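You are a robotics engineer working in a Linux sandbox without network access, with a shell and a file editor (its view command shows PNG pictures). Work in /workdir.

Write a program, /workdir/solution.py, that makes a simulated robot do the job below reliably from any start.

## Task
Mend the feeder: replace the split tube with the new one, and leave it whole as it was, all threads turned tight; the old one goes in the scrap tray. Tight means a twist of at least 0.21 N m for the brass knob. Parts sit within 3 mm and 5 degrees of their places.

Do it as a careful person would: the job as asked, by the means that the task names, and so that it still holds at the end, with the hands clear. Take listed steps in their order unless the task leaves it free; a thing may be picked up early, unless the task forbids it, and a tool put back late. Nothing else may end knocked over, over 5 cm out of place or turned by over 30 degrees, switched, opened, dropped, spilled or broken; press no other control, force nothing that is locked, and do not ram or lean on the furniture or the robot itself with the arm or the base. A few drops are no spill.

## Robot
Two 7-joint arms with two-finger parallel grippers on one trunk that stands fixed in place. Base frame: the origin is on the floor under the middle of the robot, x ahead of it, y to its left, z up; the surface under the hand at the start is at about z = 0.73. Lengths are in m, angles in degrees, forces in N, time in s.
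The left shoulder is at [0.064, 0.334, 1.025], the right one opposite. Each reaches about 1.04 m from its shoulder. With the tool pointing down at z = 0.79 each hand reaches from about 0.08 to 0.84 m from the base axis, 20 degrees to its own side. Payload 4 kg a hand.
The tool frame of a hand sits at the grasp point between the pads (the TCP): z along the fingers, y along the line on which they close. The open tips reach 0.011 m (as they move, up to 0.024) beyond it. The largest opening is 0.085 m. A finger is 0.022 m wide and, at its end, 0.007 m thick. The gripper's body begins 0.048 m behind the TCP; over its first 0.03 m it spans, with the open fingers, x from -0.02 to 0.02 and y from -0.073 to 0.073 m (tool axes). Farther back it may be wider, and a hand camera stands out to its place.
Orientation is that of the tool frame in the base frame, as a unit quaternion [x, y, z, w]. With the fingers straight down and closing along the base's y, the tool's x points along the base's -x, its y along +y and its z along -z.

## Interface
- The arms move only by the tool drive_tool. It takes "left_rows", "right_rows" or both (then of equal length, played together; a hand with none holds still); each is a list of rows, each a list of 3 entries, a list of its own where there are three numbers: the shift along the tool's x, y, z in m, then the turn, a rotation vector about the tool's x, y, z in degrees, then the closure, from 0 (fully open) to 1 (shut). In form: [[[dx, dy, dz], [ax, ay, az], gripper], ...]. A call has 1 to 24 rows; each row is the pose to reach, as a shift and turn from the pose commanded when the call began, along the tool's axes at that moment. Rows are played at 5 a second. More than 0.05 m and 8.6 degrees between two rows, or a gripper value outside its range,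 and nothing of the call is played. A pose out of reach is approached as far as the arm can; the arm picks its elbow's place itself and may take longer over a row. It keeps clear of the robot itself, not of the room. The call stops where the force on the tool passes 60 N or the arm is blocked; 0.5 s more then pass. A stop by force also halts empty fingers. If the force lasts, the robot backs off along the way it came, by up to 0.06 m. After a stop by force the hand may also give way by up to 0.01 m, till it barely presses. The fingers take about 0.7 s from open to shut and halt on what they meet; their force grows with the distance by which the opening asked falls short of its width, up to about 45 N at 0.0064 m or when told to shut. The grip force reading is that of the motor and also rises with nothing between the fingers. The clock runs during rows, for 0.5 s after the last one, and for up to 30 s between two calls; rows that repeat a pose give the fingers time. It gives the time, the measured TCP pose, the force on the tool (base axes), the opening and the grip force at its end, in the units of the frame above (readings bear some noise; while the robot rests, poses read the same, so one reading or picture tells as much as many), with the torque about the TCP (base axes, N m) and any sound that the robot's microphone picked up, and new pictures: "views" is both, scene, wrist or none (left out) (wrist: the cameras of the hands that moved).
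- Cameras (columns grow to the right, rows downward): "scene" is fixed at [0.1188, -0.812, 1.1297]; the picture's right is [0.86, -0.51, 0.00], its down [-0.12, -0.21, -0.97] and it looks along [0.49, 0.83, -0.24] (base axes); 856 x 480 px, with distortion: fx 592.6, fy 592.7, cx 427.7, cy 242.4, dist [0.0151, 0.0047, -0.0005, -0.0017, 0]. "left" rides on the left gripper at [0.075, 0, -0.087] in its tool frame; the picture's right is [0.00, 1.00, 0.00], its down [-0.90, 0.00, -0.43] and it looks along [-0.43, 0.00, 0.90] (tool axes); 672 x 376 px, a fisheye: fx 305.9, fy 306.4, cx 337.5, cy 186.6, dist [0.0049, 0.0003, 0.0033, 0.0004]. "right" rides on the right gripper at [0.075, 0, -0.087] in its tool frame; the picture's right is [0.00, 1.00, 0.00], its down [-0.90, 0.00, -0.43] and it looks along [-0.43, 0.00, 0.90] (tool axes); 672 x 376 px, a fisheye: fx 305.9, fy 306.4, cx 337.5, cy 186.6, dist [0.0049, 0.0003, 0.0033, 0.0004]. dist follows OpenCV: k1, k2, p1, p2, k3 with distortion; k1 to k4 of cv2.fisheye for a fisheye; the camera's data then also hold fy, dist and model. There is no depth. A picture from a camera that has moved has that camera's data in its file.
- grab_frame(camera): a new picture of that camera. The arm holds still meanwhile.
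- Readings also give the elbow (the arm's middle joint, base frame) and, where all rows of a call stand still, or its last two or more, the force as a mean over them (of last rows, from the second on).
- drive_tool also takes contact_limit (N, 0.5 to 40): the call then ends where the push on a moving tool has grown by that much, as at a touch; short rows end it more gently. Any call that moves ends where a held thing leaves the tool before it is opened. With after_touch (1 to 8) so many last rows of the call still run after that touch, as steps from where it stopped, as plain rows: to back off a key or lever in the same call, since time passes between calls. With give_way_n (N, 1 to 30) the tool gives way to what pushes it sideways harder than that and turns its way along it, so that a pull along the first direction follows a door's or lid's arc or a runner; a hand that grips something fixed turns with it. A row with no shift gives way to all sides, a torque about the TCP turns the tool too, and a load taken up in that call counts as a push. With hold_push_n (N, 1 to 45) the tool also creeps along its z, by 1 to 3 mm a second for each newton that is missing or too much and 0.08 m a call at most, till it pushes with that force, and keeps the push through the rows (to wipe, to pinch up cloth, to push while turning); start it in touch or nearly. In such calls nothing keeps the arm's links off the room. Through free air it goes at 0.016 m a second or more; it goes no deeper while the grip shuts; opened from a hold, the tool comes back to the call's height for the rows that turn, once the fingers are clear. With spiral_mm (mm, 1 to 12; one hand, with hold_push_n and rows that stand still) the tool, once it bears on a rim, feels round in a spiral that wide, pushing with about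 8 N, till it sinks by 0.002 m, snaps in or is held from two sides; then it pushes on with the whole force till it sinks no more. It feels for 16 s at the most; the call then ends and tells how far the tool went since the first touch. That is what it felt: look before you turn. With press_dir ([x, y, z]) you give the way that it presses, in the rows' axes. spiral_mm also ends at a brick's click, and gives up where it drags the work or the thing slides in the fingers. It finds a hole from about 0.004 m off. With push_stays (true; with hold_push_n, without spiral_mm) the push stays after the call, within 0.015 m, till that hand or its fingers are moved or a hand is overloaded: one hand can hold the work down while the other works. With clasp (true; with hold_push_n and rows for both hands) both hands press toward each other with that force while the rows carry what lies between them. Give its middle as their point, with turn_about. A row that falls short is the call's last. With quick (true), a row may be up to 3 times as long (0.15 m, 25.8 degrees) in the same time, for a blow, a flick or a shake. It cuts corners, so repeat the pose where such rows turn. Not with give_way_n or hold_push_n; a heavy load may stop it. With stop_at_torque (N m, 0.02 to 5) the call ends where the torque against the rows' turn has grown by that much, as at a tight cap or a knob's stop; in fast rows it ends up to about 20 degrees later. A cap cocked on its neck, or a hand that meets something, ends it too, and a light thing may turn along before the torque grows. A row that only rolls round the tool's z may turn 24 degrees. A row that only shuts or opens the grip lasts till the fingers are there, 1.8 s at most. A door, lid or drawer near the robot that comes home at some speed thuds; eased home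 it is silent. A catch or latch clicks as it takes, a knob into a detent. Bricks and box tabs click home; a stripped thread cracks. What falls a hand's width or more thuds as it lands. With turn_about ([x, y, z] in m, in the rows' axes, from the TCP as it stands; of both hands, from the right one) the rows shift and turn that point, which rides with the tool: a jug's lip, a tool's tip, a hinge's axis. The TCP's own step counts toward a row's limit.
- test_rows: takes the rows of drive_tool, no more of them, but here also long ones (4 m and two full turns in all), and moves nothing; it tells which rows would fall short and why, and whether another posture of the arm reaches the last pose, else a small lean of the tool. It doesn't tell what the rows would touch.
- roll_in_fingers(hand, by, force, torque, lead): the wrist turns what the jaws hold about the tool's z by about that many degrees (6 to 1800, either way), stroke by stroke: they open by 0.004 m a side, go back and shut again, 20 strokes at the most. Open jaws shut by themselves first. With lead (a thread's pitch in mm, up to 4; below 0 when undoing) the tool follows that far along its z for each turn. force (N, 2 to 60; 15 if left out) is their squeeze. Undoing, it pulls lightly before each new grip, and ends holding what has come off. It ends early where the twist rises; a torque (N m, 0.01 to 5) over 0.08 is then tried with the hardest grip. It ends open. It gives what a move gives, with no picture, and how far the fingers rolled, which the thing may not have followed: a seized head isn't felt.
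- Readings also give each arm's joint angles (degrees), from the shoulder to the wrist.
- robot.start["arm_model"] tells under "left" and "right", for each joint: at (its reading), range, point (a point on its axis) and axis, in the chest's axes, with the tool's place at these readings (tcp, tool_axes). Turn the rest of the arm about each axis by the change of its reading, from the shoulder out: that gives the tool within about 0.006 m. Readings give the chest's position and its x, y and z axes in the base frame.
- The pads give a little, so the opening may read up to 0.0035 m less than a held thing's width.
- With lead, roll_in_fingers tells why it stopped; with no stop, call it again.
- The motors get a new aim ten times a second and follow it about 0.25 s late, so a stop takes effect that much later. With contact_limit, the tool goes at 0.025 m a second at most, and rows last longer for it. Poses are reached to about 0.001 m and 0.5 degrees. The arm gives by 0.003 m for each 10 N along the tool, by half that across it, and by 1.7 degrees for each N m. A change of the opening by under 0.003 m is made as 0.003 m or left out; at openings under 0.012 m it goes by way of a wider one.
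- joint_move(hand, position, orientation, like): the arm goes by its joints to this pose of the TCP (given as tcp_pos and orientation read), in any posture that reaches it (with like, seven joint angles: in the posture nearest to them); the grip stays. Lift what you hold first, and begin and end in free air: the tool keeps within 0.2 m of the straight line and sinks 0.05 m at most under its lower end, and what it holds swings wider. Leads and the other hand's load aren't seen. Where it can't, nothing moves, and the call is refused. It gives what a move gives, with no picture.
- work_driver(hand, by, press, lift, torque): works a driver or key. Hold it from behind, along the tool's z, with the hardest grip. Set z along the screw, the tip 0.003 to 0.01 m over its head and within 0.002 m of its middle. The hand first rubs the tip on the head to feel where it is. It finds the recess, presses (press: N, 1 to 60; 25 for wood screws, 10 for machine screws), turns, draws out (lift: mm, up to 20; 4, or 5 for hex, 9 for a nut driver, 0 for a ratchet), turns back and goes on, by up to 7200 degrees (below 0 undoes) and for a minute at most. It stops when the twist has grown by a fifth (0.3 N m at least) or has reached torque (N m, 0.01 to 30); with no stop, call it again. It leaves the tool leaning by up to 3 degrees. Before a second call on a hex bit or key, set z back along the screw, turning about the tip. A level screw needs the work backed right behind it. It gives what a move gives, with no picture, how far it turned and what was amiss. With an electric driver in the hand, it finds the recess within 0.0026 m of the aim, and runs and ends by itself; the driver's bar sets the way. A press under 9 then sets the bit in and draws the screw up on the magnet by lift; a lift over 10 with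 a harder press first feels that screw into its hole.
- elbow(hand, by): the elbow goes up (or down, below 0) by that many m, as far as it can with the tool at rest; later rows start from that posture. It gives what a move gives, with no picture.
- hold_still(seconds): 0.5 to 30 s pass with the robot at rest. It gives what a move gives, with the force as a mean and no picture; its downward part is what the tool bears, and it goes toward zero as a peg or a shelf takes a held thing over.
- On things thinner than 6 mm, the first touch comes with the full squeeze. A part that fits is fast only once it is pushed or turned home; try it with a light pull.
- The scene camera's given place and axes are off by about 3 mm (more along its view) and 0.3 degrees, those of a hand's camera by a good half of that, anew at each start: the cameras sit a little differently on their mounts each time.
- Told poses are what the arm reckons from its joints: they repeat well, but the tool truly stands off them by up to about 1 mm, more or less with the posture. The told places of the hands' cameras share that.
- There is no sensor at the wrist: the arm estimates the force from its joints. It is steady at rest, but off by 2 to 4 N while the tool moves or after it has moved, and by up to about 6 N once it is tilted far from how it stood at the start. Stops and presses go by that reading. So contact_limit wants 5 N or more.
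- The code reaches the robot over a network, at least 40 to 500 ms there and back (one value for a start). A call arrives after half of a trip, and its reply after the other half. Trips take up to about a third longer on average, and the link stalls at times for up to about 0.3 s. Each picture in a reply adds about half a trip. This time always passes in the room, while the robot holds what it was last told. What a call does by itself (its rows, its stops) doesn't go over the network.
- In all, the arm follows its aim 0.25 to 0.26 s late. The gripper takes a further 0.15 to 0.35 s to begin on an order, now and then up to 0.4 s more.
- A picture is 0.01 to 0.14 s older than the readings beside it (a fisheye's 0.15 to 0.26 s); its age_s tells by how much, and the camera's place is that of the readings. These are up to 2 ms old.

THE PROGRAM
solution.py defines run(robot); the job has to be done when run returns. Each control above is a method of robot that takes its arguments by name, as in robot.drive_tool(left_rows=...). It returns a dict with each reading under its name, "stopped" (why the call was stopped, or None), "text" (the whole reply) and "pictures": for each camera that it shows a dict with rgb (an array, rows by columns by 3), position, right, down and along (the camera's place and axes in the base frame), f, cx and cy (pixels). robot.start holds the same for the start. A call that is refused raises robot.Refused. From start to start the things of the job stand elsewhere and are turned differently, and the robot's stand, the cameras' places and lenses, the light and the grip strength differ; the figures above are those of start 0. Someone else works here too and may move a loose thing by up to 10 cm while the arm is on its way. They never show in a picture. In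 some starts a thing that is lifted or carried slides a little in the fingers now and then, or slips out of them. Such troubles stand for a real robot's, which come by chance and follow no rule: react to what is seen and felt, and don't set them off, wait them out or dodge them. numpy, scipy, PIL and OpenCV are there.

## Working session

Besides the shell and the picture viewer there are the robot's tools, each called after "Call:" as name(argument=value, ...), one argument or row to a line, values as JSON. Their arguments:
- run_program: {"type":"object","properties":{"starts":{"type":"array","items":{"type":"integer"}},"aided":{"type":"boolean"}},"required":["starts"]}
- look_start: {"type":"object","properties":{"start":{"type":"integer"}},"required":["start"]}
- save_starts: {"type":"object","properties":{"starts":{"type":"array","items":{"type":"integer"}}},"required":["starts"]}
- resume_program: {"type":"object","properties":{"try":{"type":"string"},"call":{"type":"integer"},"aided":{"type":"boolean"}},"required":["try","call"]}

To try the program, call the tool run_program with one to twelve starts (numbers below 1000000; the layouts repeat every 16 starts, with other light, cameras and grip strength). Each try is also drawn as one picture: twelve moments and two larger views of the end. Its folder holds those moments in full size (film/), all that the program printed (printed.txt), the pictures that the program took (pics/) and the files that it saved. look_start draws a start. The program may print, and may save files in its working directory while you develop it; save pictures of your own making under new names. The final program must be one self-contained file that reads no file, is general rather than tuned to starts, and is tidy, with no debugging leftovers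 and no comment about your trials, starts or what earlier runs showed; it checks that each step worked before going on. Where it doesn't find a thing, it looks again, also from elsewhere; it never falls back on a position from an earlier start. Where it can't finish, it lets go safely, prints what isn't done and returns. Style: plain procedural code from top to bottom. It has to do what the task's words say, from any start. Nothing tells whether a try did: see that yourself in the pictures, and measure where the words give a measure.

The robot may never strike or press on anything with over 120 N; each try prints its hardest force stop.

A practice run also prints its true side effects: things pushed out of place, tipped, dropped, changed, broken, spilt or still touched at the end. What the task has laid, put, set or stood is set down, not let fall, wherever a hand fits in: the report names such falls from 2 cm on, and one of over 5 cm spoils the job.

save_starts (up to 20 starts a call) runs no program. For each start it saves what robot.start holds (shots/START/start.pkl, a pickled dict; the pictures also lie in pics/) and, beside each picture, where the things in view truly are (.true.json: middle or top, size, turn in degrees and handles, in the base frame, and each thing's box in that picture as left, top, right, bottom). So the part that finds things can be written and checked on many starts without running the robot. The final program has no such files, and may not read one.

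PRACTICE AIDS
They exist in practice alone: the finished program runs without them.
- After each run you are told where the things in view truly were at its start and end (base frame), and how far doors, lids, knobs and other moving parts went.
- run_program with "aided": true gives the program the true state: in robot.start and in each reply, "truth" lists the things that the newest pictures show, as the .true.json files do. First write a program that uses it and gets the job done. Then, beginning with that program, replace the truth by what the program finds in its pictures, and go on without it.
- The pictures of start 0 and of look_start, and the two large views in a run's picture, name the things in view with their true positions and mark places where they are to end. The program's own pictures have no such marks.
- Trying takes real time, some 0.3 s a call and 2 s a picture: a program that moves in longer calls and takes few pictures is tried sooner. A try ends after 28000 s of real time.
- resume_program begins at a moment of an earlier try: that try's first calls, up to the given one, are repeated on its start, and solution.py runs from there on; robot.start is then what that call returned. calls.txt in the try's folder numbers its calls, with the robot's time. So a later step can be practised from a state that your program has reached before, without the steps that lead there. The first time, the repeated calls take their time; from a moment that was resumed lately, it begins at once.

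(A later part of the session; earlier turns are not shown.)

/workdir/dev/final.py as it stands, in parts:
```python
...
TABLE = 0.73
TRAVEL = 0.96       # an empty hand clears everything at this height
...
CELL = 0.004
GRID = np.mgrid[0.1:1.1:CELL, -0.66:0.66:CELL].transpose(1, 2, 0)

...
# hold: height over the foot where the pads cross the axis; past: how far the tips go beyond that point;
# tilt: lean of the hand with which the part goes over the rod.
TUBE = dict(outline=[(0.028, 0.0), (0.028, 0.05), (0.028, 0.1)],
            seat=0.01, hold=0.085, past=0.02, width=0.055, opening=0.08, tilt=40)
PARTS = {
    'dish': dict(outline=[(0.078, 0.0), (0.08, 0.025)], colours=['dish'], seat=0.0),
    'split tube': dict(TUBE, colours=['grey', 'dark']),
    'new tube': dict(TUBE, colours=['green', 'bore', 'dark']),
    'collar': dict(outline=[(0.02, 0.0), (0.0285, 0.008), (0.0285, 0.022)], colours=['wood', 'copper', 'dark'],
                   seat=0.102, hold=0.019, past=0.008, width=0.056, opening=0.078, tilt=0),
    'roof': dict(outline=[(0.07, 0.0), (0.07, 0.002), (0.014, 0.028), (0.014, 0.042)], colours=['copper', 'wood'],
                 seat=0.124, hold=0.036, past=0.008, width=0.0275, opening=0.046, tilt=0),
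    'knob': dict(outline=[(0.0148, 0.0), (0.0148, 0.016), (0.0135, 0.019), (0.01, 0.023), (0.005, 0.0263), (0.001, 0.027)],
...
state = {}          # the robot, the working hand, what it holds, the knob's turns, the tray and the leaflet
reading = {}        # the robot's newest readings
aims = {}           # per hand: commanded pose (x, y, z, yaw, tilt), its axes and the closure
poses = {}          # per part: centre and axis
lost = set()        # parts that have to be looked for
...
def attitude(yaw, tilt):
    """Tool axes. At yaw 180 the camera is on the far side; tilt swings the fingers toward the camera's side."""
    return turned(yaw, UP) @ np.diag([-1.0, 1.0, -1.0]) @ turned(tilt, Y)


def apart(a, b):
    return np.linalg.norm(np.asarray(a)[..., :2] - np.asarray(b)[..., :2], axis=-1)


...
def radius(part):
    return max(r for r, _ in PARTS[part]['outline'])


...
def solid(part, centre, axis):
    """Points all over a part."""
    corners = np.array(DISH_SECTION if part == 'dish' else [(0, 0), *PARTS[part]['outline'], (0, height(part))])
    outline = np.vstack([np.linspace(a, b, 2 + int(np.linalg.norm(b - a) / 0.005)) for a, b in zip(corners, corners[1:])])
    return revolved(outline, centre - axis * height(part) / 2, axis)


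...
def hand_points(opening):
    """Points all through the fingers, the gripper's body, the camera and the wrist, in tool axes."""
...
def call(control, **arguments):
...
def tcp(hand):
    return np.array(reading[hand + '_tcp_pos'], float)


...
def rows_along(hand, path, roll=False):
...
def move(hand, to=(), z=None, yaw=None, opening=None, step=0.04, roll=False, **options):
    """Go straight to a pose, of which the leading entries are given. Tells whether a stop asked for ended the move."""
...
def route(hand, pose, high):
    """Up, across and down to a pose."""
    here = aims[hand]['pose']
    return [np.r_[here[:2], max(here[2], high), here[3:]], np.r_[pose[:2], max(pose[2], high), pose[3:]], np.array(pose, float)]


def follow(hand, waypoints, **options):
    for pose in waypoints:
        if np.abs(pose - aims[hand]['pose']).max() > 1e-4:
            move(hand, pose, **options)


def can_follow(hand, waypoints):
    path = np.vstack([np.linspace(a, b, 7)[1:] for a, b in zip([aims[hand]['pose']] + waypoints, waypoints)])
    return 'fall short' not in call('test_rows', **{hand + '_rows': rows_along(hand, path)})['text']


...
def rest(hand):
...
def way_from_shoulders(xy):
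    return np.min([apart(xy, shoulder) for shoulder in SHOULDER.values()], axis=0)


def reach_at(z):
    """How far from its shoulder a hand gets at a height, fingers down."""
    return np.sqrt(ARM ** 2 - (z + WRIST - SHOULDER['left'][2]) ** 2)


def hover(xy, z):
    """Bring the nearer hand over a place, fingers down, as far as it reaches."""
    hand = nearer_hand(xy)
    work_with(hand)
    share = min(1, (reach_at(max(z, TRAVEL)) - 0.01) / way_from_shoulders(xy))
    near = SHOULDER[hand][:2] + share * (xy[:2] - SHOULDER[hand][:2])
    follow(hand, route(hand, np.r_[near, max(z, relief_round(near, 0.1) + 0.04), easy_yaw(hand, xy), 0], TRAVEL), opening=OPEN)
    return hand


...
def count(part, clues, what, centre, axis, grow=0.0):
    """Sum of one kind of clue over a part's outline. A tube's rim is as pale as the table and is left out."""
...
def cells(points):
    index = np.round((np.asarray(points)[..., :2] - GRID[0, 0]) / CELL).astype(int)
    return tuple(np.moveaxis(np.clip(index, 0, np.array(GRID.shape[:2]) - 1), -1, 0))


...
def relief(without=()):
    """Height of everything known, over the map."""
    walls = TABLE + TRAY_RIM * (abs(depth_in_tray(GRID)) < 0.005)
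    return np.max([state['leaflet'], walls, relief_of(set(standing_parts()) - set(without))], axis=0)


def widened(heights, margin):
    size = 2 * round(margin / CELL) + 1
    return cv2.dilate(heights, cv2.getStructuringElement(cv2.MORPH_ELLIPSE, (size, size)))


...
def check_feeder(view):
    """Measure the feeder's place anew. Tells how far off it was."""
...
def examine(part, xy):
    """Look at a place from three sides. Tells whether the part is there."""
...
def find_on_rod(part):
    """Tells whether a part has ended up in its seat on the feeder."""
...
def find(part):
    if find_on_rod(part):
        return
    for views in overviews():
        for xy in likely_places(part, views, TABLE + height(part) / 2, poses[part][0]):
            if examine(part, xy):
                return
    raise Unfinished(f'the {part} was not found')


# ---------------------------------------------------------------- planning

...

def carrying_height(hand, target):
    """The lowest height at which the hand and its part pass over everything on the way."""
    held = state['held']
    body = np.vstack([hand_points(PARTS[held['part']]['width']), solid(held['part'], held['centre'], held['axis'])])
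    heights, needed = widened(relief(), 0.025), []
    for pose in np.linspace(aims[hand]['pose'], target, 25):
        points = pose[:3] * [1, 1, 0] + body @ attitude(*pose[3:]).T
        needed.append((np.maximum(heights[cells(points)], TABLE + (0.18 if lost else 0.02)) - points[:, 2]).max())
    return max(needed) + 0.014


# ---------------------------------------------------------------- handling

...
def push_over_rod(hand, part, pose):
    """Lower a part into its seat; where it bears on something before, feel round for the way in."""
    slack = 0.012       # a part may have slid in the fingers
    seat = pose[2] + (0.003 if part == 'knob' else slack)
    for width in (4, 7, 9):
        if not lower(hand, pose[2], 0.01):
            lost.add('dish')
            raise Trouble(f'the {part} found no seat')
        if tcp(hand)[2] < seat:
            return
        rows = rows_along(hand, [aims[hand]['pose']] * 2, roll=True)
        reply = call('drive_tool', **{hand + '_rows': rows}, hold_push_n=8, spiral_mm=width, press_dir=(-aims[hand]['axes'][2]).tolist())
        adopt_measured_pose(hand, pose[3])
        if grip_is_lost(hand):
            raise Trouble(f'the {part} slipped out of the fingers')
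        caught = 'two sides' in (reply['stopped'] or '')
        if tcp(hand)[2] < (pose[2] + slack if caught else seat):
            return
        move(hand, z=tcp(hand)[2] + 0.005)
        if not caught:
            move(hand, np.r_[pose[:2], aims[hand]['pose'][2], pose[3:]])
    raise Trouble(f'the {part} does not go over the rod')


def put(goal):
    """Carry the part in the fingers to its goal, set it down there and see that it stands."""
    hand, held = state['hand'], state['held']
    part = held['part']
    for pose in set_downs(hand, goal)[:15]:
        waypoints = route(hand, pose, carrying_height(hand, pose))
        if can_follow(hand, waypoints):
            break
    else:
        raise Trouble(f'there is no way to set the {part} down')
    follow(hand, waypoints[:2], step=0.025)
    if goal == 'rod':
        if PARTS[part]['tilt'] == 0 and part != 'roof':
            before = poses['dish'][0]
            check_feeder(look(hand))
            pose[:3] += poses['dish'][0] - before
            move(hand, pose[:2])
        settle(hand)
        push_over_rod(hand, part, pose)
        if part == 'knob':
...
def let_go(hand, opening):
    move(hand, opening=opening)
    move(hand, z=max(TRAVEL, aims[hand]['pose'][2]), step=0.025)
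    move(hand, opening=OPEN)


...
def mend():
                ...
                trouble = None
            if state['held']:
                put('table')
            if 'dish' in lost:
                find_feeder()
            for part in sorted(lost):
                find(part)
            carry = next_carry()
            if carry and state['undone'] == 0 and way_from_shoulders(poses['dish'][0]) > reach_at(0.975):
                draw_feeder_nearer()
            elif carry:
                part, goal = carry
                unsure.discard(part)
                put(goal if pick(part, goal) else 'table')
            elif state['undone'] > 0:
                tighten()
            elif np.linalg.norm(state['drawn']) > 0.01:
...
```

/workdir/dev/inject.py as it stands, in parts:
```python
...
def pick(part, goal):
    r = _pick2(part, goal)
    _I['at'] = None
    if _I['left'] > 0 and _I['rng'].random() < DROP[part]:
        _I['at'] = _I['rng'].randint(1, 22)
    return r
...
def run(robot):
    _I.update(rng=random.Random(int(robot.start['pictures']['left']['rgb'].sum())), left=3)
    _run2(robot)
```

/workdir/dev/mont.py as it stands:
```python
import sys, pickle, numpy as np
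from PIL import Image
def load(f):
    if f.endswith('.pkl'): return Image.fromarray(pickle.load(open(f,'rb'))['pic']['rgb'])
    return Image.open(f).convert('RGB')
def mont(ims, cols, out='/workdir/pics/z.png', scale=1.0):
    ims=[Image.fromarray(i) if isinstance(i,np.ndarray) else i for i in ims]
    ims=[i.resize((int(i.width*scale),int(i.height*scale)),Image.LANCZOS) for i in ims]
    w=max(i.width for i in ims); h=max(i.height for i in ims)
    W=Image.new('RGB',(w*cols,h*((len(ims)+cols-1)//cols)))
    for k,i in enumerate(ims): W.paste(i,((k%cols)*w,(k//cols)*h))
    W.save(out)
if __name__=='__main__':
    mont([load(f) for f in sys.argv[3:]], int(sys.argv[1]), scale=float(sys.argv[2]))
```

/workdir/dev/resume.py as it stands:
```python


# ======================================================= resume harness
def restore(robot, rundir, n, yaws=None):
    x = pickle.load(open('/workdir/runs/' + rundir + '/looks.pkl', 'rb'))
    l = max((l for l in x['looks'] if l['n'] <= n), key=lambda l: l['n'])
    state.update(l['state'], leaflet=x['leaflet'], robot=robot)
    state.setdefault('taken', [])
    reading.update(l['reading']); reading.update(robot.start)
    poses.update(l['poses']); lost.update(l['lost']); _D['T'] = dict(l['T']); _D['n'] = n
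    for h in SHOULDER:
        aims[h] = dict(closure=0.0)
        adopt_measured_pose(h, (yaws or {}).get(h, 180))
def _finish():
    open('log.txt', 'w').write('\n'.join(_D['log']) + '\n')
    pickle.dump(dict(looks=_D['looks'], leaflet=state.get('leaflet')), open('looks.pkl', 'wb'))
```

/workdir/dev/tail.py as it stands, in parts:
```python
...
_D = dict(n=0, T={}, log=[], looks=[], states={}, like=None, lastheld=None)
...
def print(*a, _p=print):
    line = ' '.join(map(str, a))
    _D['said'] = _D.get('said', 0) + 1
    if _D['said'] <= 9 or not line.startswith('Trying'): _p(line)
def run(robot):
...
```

```bash
cd /workdir && cat > dev/lg2.sh <<'EOF'
#!/bin/bash
# lg2.sh run from to width
grep -v "unwind\|next_carry\| let_go \|check_feeder.*shift\|RAISED\|TOUCH\|find_on_rod.*False\|mount_error\|find_tray" runs/$1/log.txt | awk -v a=${2:-0} -v b=${3:-9999} '$1>=a && $1<=b' | sed 's/ like / L/; s/in hand //; s/drive_tool //; s/ (1 is at the shoulder)//' | cut -c1-${4:-165}
EOF
chmod +x dev/lg2.sh; grep INJECT runs/027_*/log.txt | cut -c10-100; echo; dev/lg2.sh 027_start49 150 270
```

```text
start48/log.txt: 94  174.3 INJECT knob [0.632, -0.298, 0.949]
start48/log.txt:203  331.8 INJECT new tube [0.538, -0.372, 1.007]
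start48/log.txt:286  444.2 INJECT new tube [0.522, -0.241, 1.008]
start49/log.txt:163  285.2 INJECT split tube [0.51, 0.071, 0.982]
start49/log.txt:187  320.3 INJECT split tube [0.602, 0.24, 1.006]
start50/log.txt:167  319.6 INJECT split tube [0.617, 0.234, 1.008]
start50/log.txt:290  511.7 INJECT new tube [0.527, -0.093, 1.008]
start50/log.txt:364  631.9 INJECT new tube [0.479, -0.259, 0.852]
start51/log.txt: 88  188.3 INJECT knob [0.56, 0.16, 0.951]
start51/log.txt:124  235.8 INJECT roof [0.534, 0.163, 0.974]
start51/log.txt:182  313.9 INJECT split tube [0.654, 0.028, 0.932]
start52/log.txt: 88  191.1 INJECT knob [0.62, -0.24, 0.95]
start52/log.txt:127  246.1 INJECT roof [0.5, -0.24, 0.974]
start52/log.txt:225  406.8 INJECT new tube [0.614, -0.081, 1.01]
start53/log.txt:160  270.5 INJECT split tube [0.655, 0.173, 1.006]
start53/log.txt:237  372.5 INJECT new tube [0.632, 0.008, 1.008]
start53/log.txt:276  424.8 INJECT new tube [0.643, -0.148, 0.809]

150  268.4 check split tube shift 0.5 L0.919 err [1.0, 0.7, 0.0] tilt 0 rod 
152  270.1 check split tube shift 0.2 L0.892 err [1.2, 0.8, 0.0] tilt 0 rod 
160  281.1 pick split tube tray True left [0.51, 0.071, 0.837, 99.389, 40.0] later 40 err [-0.8, 0.0, -0.4] tilt 0 [2.1, 40.4, -9.1, 111.0, -67.5, 34.9, 131.4] 
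163  285.2 INJECT split tube [0.51, 0.071, 0.982]
167  293.1 recover the split tube slipped out of the fingers 
169  295.6 find_on_rod split tube True L0.764 
173  299.8 check split tube shift 0.1 L0.923 err [2.2, 0.9, 0.0] tilt 0 rod 
175  301.6 check split tube shift 0.2 L0.884 err [2.4, 0.7, 0.0] tilt 0 rod 
183  313.4 pick split tube tray True left [0.51, 0.071, 0.836, 99.462, 40.0] later 40 err [-1.0, -0.3, -0.3] tilt 0 [-1.3, 40.9, -14.2, 110.8, -63.6, 32.0, 128.4] 
186  318.4   ! ['heard: thud'] [0.602, 0.24, 1.006]
187  320.3 INJECT split tube [0.602, 0.24, 1.006]
191  328.0 recover the split tube slipped out of the fingers 
198  343.1   ! ['left hand out of reach, approached as far as the arm can: row 3 (row 3: joint 4 at its end; short by 0.021 m and 0.0 degrees)'] [0.217, 0.335, 0.891
204  356.6 recover the left hand fell short 
211  367.8   ! ['left hand out of reach, approached as far as the arm can: row 3 (row 3: joint 4 at its end; short by 0.026 m and 0.0 degrees)'] [0.216, 0.337, 0.897
216  374.6 recover the left hand fell short 
223  385.6   ! ['left hand out of reach, approached as far as the arm can: row 3 (row 3: joint 4 at its end; short by 0.025 m and 0.0 degrees)'] [0.216, 0.336, 0.895
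228  393.2 recover the left hand fell short 
235  405.1   ! ['left hand out of reach, approached as far as the arm can: row 3 (row 3: joint 4 at its end; short by 0.024 m and 0.0 degrees)'] [0.216, 0.336, 0.894
240  412.1 recover the left hand fell short 
247  424.2   ! ['left hand out of reach, approached as far as the arm can: row 3 (row 3: joint 4 at its end; short by 0.021 m and 0.0 degrees)'] [0.217, 0.34, 0.89]
253  437.5 recover the left hand fell short 
260  450.2   ! ['left hand out of reach, approached as far as the arm can: row 3 (row 3: joint 4 at its end; short by 0.026 m and 0.0 degrees)'] [0.215, 0.339, 0.898
265  457.2 recover the left hand fell short 
```

View /workdir/runs/027_start49/film.png

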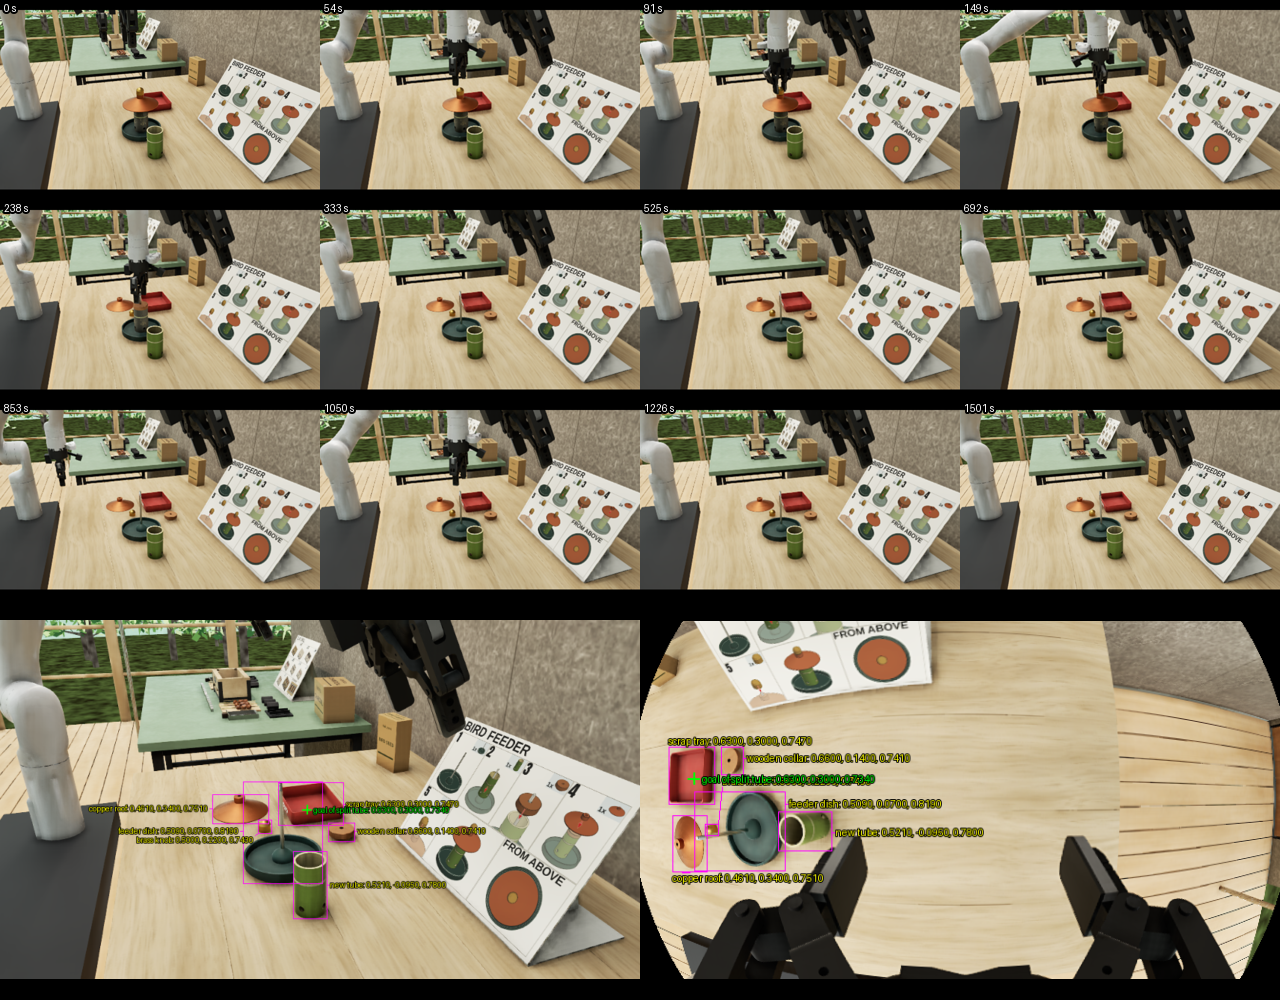

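```bash
cd /workdir && for r in 48 50 51 52 53; do echo == $r; dev/lg2.sh 027_start$r | grep "INJECT\|examine\|recover\|  ! \|pick .* \(False\|tilt [1-9]\)\|find_on_rod\|push_over_rod new" | grep -v "thud'\]\|new tube \[.*\] True.*table $" | cut -c1-160; done
```

```text
== 48
 89  166.6 pick knob table True right [0.581, -0.167, 0.942, 342.931, 0.0] later 0 err [-0.4, 0.6, -0.2] tilt 1 [-13.9, 57.4, -76.4, 72.8, 55.3, 88.0, 108.5] 
 94  174.3 INJECT knob [0.632, -0.298, 0.949]
 98  181.5 recover the knob slipped out of the fingers 
112  196.9 examine knob [0.624, -0.292] True L0.753 [0.62, -0.293, 0.743] [0.0, 0.0, 1.0] err [-1.0, 0.6, 0.5] tilt 0 table 
203  331.8 INJECT new tube [0.538, -0.372, 1.007]
207  339.1 recover the new tube slipped out of the fingers 
221  355.3 examine new tube [0.548, -0.32] True L0.819 [0.565, -0.303, 0.758] [0.588, 0.809, 0.0] err [0.6, 1.4, 0.0] tilt 90 astray 
259  406.5 pick new tube table True right [0.585, -0.272, 0.773, 234.194, -20.0] later 70 err [2.6, -0.5, -1.7] tilt 90 [30.1, 60.5, 34.0, 70.5, -15.8, 69.7, 54
286  444.2 INJECT new tube [0.522, -0.241, 1.008]
291  453.7 recover the new tube slipped out of the fingers 
305  470.1 examine new tube [0.508, -0.256] True L0.819 [0.522, -0.241, 0.777] [0.596, 0.683, 0.423] err [0.6, 0.3, 0.9] tilt 65 astray 
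320  493.1 pick new tube table False right [0.542, -0.217, 0.803, 228.806, 34.997] later 10 err [1.4, -0.4, 0.2] tilt 65 [-33.9, 49.1, -44.5, 121.5, -48.5, -4.5
345  523.4 pick new tube table True right [0.479, -0.296, 0.77, 232.209, -20.0] later 70 err [1.8, -1.1, -1.5] tilt 90 [22.8, 47.3, 14.6, 96.6, 3.1, 52.1, 38.5]
378  580.3 push_over_rod new tube dz 0.3 err [0.7, -0.2, 0.2] tilt 0 
514  817.1   ! roll_in_fingers ['fingers rolled: 71.0', 'strokes: 3', 'stopped: the twist at the wrist rose to the torque asked for'] [0.581, -0.166, 0.922]
== 50
167  319.6 INJECT split tube [0.617, 0.234, 1.008]
171  327.6 recover the split tube slipped out of the fingers 
186  352.6 examine split tube [0.532, 0.112] True L0.75 [0.547, 0.065, 0.758] [0.461, -0.887, 0.0] err [-1.1, -0.5, 0.0] tilt 90 astray 
202  377.2 recover the fingers met something on their way to the split tube 
218  403.9 examine split tube [0.556, 0.036] True L0.616 [0.548, 0.063, 0.758] [-0.472, 0.882, 0.0] err [-0.1, -1.7, 0.0] tilt 90 astray 
258  463.4 pick split tube tray True left [0.531, 0.095, 0.77, 116.383, -0.0] later 0 err [1.0, 1.1, -0.6] tilt 90 [1.6, 57.7, -45.7, 87.6, 47.1, 55.6, 1.9] 
290  511.7 INJECT new tube [0.527, -0.093, 1.008]
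294  519.5 recover the new tube slipped out of the fingers 
308  538.7 examine new tube [0.328, -0.516] True L0.846 [0.285, -0.536, 0.758] [-0.908, 0.418, -0.0] err [1.4, -0.4, 0.0] tilt 90 astray 
309  538.7   ! test_rows ['right hand would fall short: row 10, 11, 12, 13, 14, 15, 16, 17, 18 (row 10: joint 4 at its end; short by 0.007 m and 11.0 degr'] [0.
310  538.7   ! test_rows ['right hand would fall short: row 10, 11, 12, 13, 14, 15, 16, 17, 18 (row 10: joint 4 at its end; short by 0.01 m and 16.0 degre'] [0.
311  538.7   ! test_rows ['right hand would fall short: row 13, 14, 15, 16, 17, 18 (row 13: joint 4 at its end; short by 0.034 m and 2.0 degrees; no clear'] [0.
312  538.7   ! test_rows ['right hand would fall short: row 15, 16, 17, 18 (row 15: joint 4 at its end; short by 0.033 m and 0.0 degrees; no clear posture'] [0.
324  561.4 pick new tube table False right [0.254, -0.522, 0.77, 155.952, 0.0] later 0 err [1.2, -0.4, -1.4] tilt 90 [-17.7, 34.0, 37.0, 139.7, -60.2, 22.9, 83.
327  567.2   ! ['stopped in row 13 (right hand): the held thing left the tool'] [0.463, -0.29, 0.797]
331  576.2 recover the new tube slipped out of the fingers 
345  595.7 examine new tube [0.46, -0.292] True L0.837 [0.471, -0.277, 0.758] [-0.496, -0.868, -0.0] err [0.6, -0.4, 1.0] tilt 90 astray 
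360  623.8 pick new tube table True right [0.452, -0.309, 0.769, 240.051, 60.0] later -30 err [-0.5, 0.3, -2.8] tilt 90 [89.5, -107.7, 100.8, 127.3, 79.0, 38.6,
364  631.9 INJECT new tube [0.479, -0.259, 0.852]
371  650.1 recover the new tube slipped out of the fingers 
406  711.6 push_over_rod new tube dz -0.1 err [0.3, 0.1, 0.4] tilt 0 
549  974.7   ! roll_in_fingers ['fingers rolled: 70.0', 'strokes: 3', 'stopped: the twist at the wrist rose to the torque asked for'] [0.532, -0.07, 0.924]
== 51
 84  181.7 pick knob table True left [0.654, 0.028, 0.943, 297.603, 0.0] later 0 err [0.1, -0.1, -0.3] tilt 1 [37.8, 59.6, 45.2, 34.1, -38.1, 94.7, -131.8] 
 88  188.3 INJECT knob [0.56, 0.16, 0.951]
 92  195.6 recover the knob slipped out of the fingers 
106  213.9 examine knob [0.68, 0.428] True L0.831 [0.681, 0.427, 0.745] [-0.997, 0.075, 0.0] err [0.1, -0.3, -0.2] tilt 86 astray 
124  235.8 INJECT roof [0.534, 0.163, 0.974]
128  242.8 recover the roof slipped out of the fingers 
141  258.5 examine roof [0.552, 0.152] True L0.909 [0.548, 0.148, 0.751] [0.0, 0.0, 1.0] err [-0.2, 0.3, 0.0] tilt 0 table 
182  313.9 INJECT split tube [0.654, 0.028, 0.932]
186  321.3 recover the split tube slipped out of the fingers 
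188  323.4 find_on_rod split tube True L0.689 
227  379.6 pick knob table True left [0.665, 0.429, 0.766, 170.003, 60.0] later -30 err [-0.3, -0.5, -1.2] tilt 86 [-55.0, 74.3, -45.8, 117.7, 11.2, -41.1, 53.3
262  433.2   ! ['the right tool went since the first touch: [-0.0052, -0.0078, -0.0079]', 'stopped in row 2 (right hand): it sank and bears again, or is held fr
266  441.6   ! ['the right tool went since the first touch: [-0.0047, -0.006, -0.0062]', 'stopped in row 2 (right hand): it sank and bears again, or is held fro
270  451.1   ! ['the right tool went since the first touch: [-0.0046, -0.0072, -0.0071]', 'stopped in row 2 (right hand): it sank and bears again, or is held fr
271  451.9 recover the new tube does not go over the rod 
276  461.0   ! ['heard: thud', 'stopped in row 7 (right hand): the held thing left the tool'] [0.6, -0.16, 0.902]
280  468.7 recover the new tube slipped out of the fingers 
295  489.9 examine new tube [0.548, -0.268] True L0.866 [0.539, -0.289, 0.758] [-0.426, -0.905, -0.0] err [-0.5, 0.6, 0.0] tilt 90 astray 
307  512.0 pick new tube table True right [0.525, -0.323, 0.77, 245.378, 60.0] later -30 err [-0.7, 0.6, -2.1] tilt 90 [-65.7, 75.8, -49.6, 107.7, -20.6, 26.8, 
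313  523.9   ! ['right hand out of reach, approached as far as the arm can: row 3 (row 3: joint 6 at its end; short by 0.024 m and 0.0 degrees)'] [0.599, -0.161
315  526.1   ! ['right hand out of reach, approached as far as the arm can: row 1 (row 1: joint 6 at its end; short by 0.012 m and 0.0 degrees)'] [0.597, -0.161
317  528.1   ! ['right hand out of reach, approached as far as the arm can: row 1 (row 1: joint 6 at its end; short by 0.011 m and 0.0 degrees)'] [0.595, -0.161
319  529.8   ! ['right hand out of reach, approached as far as the arm can: row 1 (row 1: joint 6 at its end; short by 0.012 m and 1.0 degrees)'] [0.595, -0.162
321  531.4   ! ['right hand out of reach, approached as far as the arm can: row 1 (row 1: joint 6 at its end; short by 0.011 m and 0.0 degrees)'] [0.594, -0.163
323  533.1   ! ['right hand out of reach, approached as far as the arm can: row 1 (row 1: joint 6 at its end; short by 0.009 m and 0.0 degrees)'] [0.593, -0.162
325  534.7   ! ['right hand out of reach, approached as far as the arm can: row 1 (row 1: joint 6 at its end; short by 0.016 m and 0.0 degrees)'] [0.591, -0.163
327  536.4   ! ['right hand out of reach, approached as far as the arm can: row 1 (row 1: joint 6 at its end; short by 0.009 m and 1.0 degrees)'] [0.59, -0.163,
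329  538.0   ! ['right hand out of reach, approached as far as the arm can: row 1 (row 1: joint 6 at its end; short by 0.006 m and 0.0 degrees)'] [0.59, -0.164,
331  539.7   ! ['right hand out of reach, approached as far as the arm can: row 1 (row 1: joint 6 at its end; short by 0.012 m and 0.0 degrees)'] [0.589, -0.164
333  541.3   ! ['right hand out of reach, approached as far as the arm can: row 1 (row 1: joint 6 at its end; short by 0.007 m and 0.0 degrees)'] [0.587, -0.165
337  544.9   ! ['right hand out of reach, approached as far as the arm can: row 1 (row 1: joint 6 at its end; short by 0.009 m and 2.0 degrees)'] [0.587, -0.166
338  548.4 recover the right hand fell short 
359  580.0 push_over_rod new tube dz 0.3 err [-0.1, -0.3, -0.5] tilt 0 
486  795.6   ! ['stopped in row 10 (left hand): the torque grew by the amount asked'] [0.654, 0.028, 0.924]
490  834.9   ! roll_in_fingers ['fingers rolled: 363.0', 'strokes: 4', 'stopped: the twist at the wrist rose to the torque asked for'] [0.654, 0.028, 0.923]
== 52
 88  191.1 INJECT knob [0.62, -0.24, 0.95]
 92  198.9 recover the knob slipped out of the fingers 
106  217.5 examine knob [0.624, -0.232] True L0.776 [0.625, -0.23, 0.743] [0.0, 0.0, 1.0] err [-0.1, 0.0, 0.5] tilt 0 table 
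127  246.1 INJECT roof [0.5, -0.24, 0.974]
134  262.1 recover the roof slipped out of the fingers 
148  282.9 examine roof [0.496, -0.232] True L0.947 [0.495, -0.246, 0.751] [0.0, 0.0, 1.0] err [-0.4, 1.2, 0.0] tilt 0 table 
225  406.8 INJECT new tube [0.614, -0.081, 1.01]
229  414.7 recover the new tube slipped out of the fingers 
231  416.9 find_on_rod new tube True L0.846 
281  503.1 push_over_rod new tube dz 1.3 err [2.2, 0.6, 1.4] tilt 1 
361  620.3   ! ['the right tool went since the first touch: [-0.0008, -0.002, -0.005]', 'stopped in row 2 (right hand): it sank and bears again, or is held from
396  695.0   ! ['stopped in row 13 (right hand): the torque grew by the amount asked'] [0.615, -0.079, 0.926]
400  769.8   ! roll_in_fingers ['fingers rolled: 940.0', 'strokes: 6'] [0.615, -0.08, 0.923]
407  777.2 recover the knob is not tight yet 
429  828.1   ! roll_in_fingers ['fingers rolled: 73.0', 'strokes: 3', 'stopped: the twist at the wrist rose to the torque asked for'] [0.616, -0.08, 0.923]
== 53
160  270.5 INJECT split tube [0.655, 0.173, 1.006]
164  277.4 recover the split tube slipped out of the fingers 
178  295.4 examine split tube [0.648, 0.128] False L0.368 [0.655, 0.173, 1.006] [0.0, 0.0, 1.0] err [9.4, 75.8, 207.5] tilt 15 astray 
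187  309.3 examine split tube [0.66, 0.036] True L0.649 [0.648, 0.085, 0.805] [0.0, 0.0, 1.0] err [1.8, -11.8, 5.6] tilt 15 astray 
204  328.6 pick split tube tray True left [0.65, 0.084, 0.852, 96.917, 30.0] later 30 err [13.8, -0.4, 1.8] tilt 15 [-9.2, 55.8, -37.4, 73.7, 2.3, 46.9, 70.4] 
237  372.5 INJECT new tube [0.632, 0.008, 1.008]
241  379.4 recover the new tube slipped out of the fingers 
255  398.9 examine new tube [0.696, -0.084] True L0.862 [0.708, -0.101, 0.758] [0.8, -0.6, -0.0] err [0.4, -0.1, 0.0] tilt 90 astray 
272  418.7 pick new tube table False right [0.738, -0.121, 0.77, 143.646, 10.0] later 10 err [2.8, -1.0, -0.0] tilt 90 [34.8, 70.9, 45.4, 46.4, -37.2, 67.5, -41
276  424.8 INJECT new tube [0.643, -0.148, 0.809]
280  434.2 recover the new tube slipped out of the fingers 
295  453.8 examine new tube [0.612, -0.196] True L0.85 [0.622, -0.187, 0.758] [0.511, 0.86, 0.0] err [1.4, 0.3, 1.0] tilt 90 astray 
310  474.6 pick new tube table True right [0.641, -0.154, 0.766, 239.604, -20.0] later 70 err [3.6, 0.0, -2.5] tilt 90 [33.7, 72.8, 37.4, 42.0, -21.8, 86.5, 48.
343  522.2 push_over_rod new tube dz 0.0 err [0.7, -0.3, 0.6] tilt 0 
431  626.6   ! ['the left tool went since the first touch: [-0.0022, 0.0015, 0.0008]', 'stopped in row 2 (left hand): it sank and bears again, or is held from t
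490  766.8   ! roll_in_fingers ['fingers rolled: 70.0', 'strokes: 3', 'stopped: the twist at the wrist rose to the torque asked for'] [0.636, 0.055, 0.923]
```

```bash
cd /workdir && awk '$1>=245 && $1<=272' runs/027_start51/log.txt | grep -v "unwind\|next_carry" | cut -c1-130,190-290; awk '$1>=196 && $1<=203' runs/027_start50/log.txt | cut -c1-200; grep -h "MOVED feeder scrap\|MOVED scrap" runs/027_start51/log.txt
```

```text
252  412.6 pick new tube rod True right [0.643, -0.195, 0.826, 233.457, 40.0] later 40 in hand err [-0.7, -0.2, 0.1] tilt 0 [-25.1
258  421.0   ! drive_tool ['stopped in row 6 (right hand): TOUCH'] [0.653, 0.028, 0.984]
259  423.3   ! drive_tool ['stopped in row 8 (right hand): TOUCH'] [0.654, 0.028, 0.959]
260  424.8   ! drive_tool ['stopped in row 4 (right hand): TOUCH'] [0.653, 0.028, 0.954]
261  426.3   ! drive_tool ['stopped in row 4 (right hand): TOUCH'] [0.653, 0.028, 0.952]
262  433.2   ! drive_tool ['the right tool went since the first touch: [-0.0052, -0.0078, -0.0079]', 'stopped in row 2 (right hand648, 0.02, 0.942]
264  435.3   ! drive_tool ['stopped in row 3 (right hand): TOUCH'] [0.648, 0.021, 0.942]
265  436.6   ! drive_tool ['stopped in row 3 (right hand): TOUCH'] [0.648, 0.02, 0.942]
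266  441.6   ! drive_tool ['the right tool went since the first touch: [-0.0047, -0.006, -0.0062]', 'stopped in row 2 (right hand)44, 0.014, 0.936]
268  443.6   ! drive_tool ['stopped in row 3 (right hand): TOUCH'] [0.643, 0.014, 0.935]
269  444.9   ! drive_tool ['stopped in row 4 (right hand): TOUCH'] [0.643, 0.015, 0.936]
270  451.1   ! drive_tool ['the right tool went since the first touch: [-0.0046, -0.0072, -0.0071]', 'stopped in row 2 (right hand639, 0.007, 0.928]
271  451.9 push_over_rod RAISED the new tube does not go over the rod like 0.688
271  451.9 recover the new tube does not go over the rod 
198  370.9   ! drive_tool ['stopped in row 13 (left hand): TOUCH'] [0.567, 0.028, 0.766]
199  372.4   ! drive_tool ['stopped in row 2 (left hand): TOUCH'] [0.567, 0.029, 0.766]
199  372.4 pick RAISED the fingers met something on their way to the split tube like 0.681
202  377.2 let_go left [0.567, 0.029, 0.96, 118.495, 0.0] [11.2, 50.2, -48.2, 58.7, 34.9, 84.2, 10.7] 
202  377.2 recover the fingers met something on their way to the split tube 
 87  186.9 MOVED scrap tray [0.73, 0.25, 0.747] [0.741, 0.253, 0.747] 0
```

```bash
cd /workdir && sed -n 252,259p runs/027_start51/calls.txt; cat > /tmp/x.py <<'EOF'
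def run(robot):
    restore(robot, '027_start51', 257, dict(right=230))
    def show():
        r = call('grab_frame', camera='scene'); call('grab_frame', camera='right')
        print(tcp('right'), _D['T']['new tube']['centre'], _D['T']['new tube']['tilt'], reading['right_grip_width'], reading['right_ft_force'])
    aims['right']['closure'] = 1.0
    show()
    move('right', z=0.984, step=0.005, contact_limit=6); show()
    move('right', z=0.955, step=0.005, contact_limit=12); show()
EOF
cat dev/final.py dev/tail.py dev/resume.py /tmp/x.py > solution.py
```

```text
252 412.6 s drive_tool
253 412.8 s test_rows
254 415.0 s drive_tool
255 417.6 s drive_tool
256 418.4 s drive_tool
257 419.2 s drive_tool
258 421.0 s drive_tool
259 423.3 s drive_tool
```

Call:
resume_program(
  try="027_start51",
  call=257,
  aided=true,
)

```text
start 51: the program ran to its end; ended at 424 s after 8 calls; force stops 0; side effects: feeder tube is still touched; picture: runs/028_start51/film.png
truly, at the start (base frame, m): feeder dish middle [0.654, 0.028, 0.819], turned -138.0 degrees; new tube middle [0.644, -0.195, 0.78], turned 147.0 degrees; copper roof middle [0.654, 0.028, 0.875], turned -138.0 degrees; brass knob middle [0.654, 0.028, 0.909], turned -138.0 degrees; split tube middle [0.654, 0.028, 0.79], turned -138.0 degrees; feeder scrap top [0.73, 0.25, 0.734], turned -90.0 degrees
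truly, at the end (base frame, m): feeder dish middle [0.654, 0.028, 0.819], turned -138.0 degrees; new tube middle [0.639, 0.006, 0.922], turned 155.0 degrees; wooden collar middle [0.498, -0.019, 0.741], turned -147.0 degrees; copper roof middle [0.548, 0.148, 0.751], turned -132.0 degrees; brass knob middle [0.521, 0.299, 0.743], turned -162.0 degrees; split tube middle [0.735, 0.253, 0.784], turned -109.0 degrees; feeder scrap top [0.741, 0.253, 0.734], turned -98.0 degrees; scrap tray middle [0.741, 0.253, 0.747], turned -98.0 degrees; bird feeder leaflet middle [0.937, -0.181, 0.863], turned -78.0 degrees
[0.6538 0.0281 1.003 ] [0.646, 0.016, 0.958] 21 0.0544 [-0.5, 1.1, -1.2]
[0.6532 0.0275 0.9857] [0.644, 0.013, 0.941] 25 0.0541 [-1.7, -1.1, 2.8]
[0.6535 0.0266 0.9601] [0.639, 0.006, 0.922] 39 0.0541 [-4.0, -2.9, 7.0]
```

```bash
cd /workdir && python3 - <<'EOF'
import glob,re,numpy as np
n=0
for f in sorted(glob.glob('runs/02[1-7]_*/log.txt')):
    for l in open(f):
        m=re.search(r'push_over_rod (.*) dz (\S+) in hand err (\[.*\]) tilt (\d+)',l)
        if m:
            n+=1; e=np.array(eval(m[3]))
            if np.abs(e).max()>2.2 or int(m[4])>1 or abs(float(m[2]))>2: print(f[5:17],m[1],'dz',m[2],e,m[4])
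print(n)
EOF
```

```text
021_start0/l new tube dz 0.6 [-1.9  0.1 -2.4] 1
024_start17/ knob dz 4.1 [ 1.4 -0.4 -3.1] 1
026_start25/ collar dz 0.1 [ 2.4  0.4 -0.1] 0
026_start44/ roof dz 4.4 [-0.1 -0.5 -4.4] 0
026_start46/ collar dz 0.3 [ 2.6 -0.  -0.3] 0
027_start51/ collar dz 7.2 [ 1.5  0.2 -7.2] 0
112
```

```bash
cd /workdir && python3 dev/mont.py 3 0.5 $(ls runs/028_start51/pics/*_right.png | tail -3) $(ls runs/028_start51/pics/*_scene.png | tail -3); ls runs/028_start51/pics/*.png
```

```text
runs/028_start51/pics/299_scene.png
runs/028_start51/pics/300_right.png
runs/028_start51/pics/302_scene.png
runs/028_start51/pics/303_right.png
runs/028_start51/pics/305_scene.png
runs/028_start51/pics/306_right.png
```

View /workdir/pics/z.png

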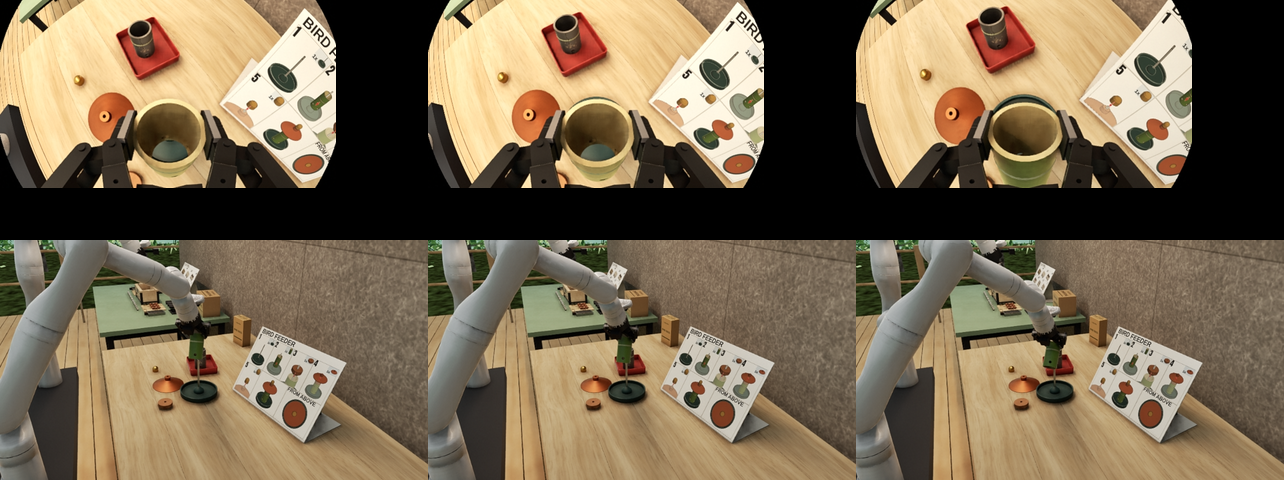

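```bash
cd /workdir && python3 - <<'EOF'
s = open('dev/final.py').read()
def rep(a, b, n=1):
    global s
    assert s.count(a) == n, (s.count(a), a)
    s = s.replace(a, b)

rep("""# tilt: lean of the hand with which the part goes over the rod.
""", """# tilt: lean of the hand with which the part goes over the rod; slack: how far it can slide and still be held.
""")
rep("width=0.055, opening=0.08, tilt=40)", "width=0.055, opening=0.08, tilt=40, slack=0.02)")
rep("opening=0.078, tilt=0)", "opening=0.078, tilt=0, slack=0.011)")
rep("opening=0.046, tilt=0)", "opening=0.046, tilt=0, slack=0.011)", 2)

rep("""    path = np.vstack([np.linspace(a, b, 7)[1:] for a, b in zip([aims[hand]['pose']] + waypoints, waypoints)])
""", """    rows_each = 24 // len(waypoints)
    path = np.vstack([np.linspace(a, b, rows_each + 1)[1:] for a, b in zip([aims[hand]['pose']] + waypoints, waypoints)])
""")

i = s.index("def carrying_height(hand, target):"); j = s.index("# ---------------------------------------------------------------- handling")
s = s[:i] + '''def carrying_route(hand, target):
    """Waypoints to a place above a pose. The part is carried low, and high only where the way needs it."""
    held, way = state['held'], np.linspace(aims[hand]['pose'], target, 25)
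    part = held['part']
    body = np.vstack([hand_points(PARTS[part]['width']), solid(part, held['centre'], held['axis'])])
    heights = np.maximum(widened(relief(), 0.025), TABLE + (0.18 if lost else 0.02)) + PARTS[part]['slack'] + 0.004
    needed = []
    for pose in way:
        points = pose[:3] * [1, 1, 0] + body @ attitude(*pose[3:]).T
        needed.append(max((heights[cells(points)] - points[:, 2]).max(), target[2]))
    over_dish = apart(way, poses['dish'][0]) < radius('dish') + radius(part) + 0.01
    high = np.flatnonzero((needed > max(needed) - 0.05) | over_dish)
    steps = [i for i in (high[0] - 1, high[-1] + 1) if 0 < i < 24 and apart(way[i], way[[0, -1]]).min() > 0.03]
    legs = zip([0] + steps, steps + [24])
    return [np.r_[way[i, :2], max(needed[start:end + 1]), way[i, 3:]] for start, end in legs for i in (start, end)]


''' + s[j:]
rep("""        waypoints = route(hand, pose, carrying_height(hand, pose))
        if can_follow(hand, waypoints):
""", """        waypoints = carrying_route(hand, pose)
        if can_follow(hand, waypoints + [pose]):
""")
rep("    follow(hand, waypoints[:2], step=0.025)\n", "    follow(hand, waypoints, step=0.025)\n")

rep("""    slack = 0.012       # a part may have slid in the fingers
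""", """    slack = PARTS[part]['slack']
""")
rep("""        rows = rows_along(hand, [aims[hand]['pose']] * 2, roll=True)
""", """        if 'tube' in part and tcp(hand)[2] > seat + 0.03:
            lost.add('dish')
            break
        rows = rows_along(hand, [aims[hand]['pose']] * 2, roll=True)
""")
rep("""    move(hand, opening=opening)
    move(hand, z=max(TRAVEL, aims[hand]['pose'][2]), step=0.025)
""", """    \"\"\"Open the fingers and lift them away. A wrist that is bent back is eased on the way up.\"\"\"
    move(hand, opening=opening)
    x, y, z, yaw, tilt = aims[hand]['pose']
    if tilt < -5:
        move(hand, z=z + 0.05, step=0.025)
    move(hand, (x, y, max(TRAVEL, z), yaw, max(tilt, 0)), step=0.025)
""")
rep("""    share = min(1, (reach_at(max(z, TRAVEL)) - 0.01) / way_from_shoulders(xy))
""", """    share = np.clip(way_from_shoulders(xy), 0.28, reach_at(max(z, TRAVEL)) - 0.01) / way_from_shoulders(xy)
""")
rep("""            if examine(part, xy):
                return
""", """            try:
                if examine(part, xy):
                    return
            except Trouble:
                rest(state['hand'])
""")
rep("GRID = np.mgrid[0.1:1.1:CELL,", "GRID = np.mgrid[0.16:1.1:CELL,")
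rep("> reach_at(0.975):", "> reach_at(0.978):")
open('dev/final.py', 'w').write(s)
EOF
sed -i "s/left=3)/left=6)/; s/^DROP = .*/DROP = {'knob': 0.45, 'roof': 0.6, 'collar': 0.6, 'new tube': 0.3, 'split tube': 0.3}/; s/randint(1, 22)/randint(2, 14)/" dev/inject.py
sed -i "s/if _D\['said'\] <= 9 or not line.startswith('Trying'): _p(line)/if not line.startswith('INJECT') and not (_D.get('quiet') and 'slipped' in line) and (_D['said'] <= 24 or not line.startswith('Trying')): _p(line)/" dev/tail.py
sed -i "s/    _run2(robot)/    _D['quiet'] = True; _run2(robot)/" dev/inject.py
cat dev/final.py dev/tail.py dev/inject.py > solution.py; python3 -c "import solution"; grep -n "middle = GRID" dev/final.py
```

```text
1175:    middle = GRID.mean(axis=(0, 1))
```

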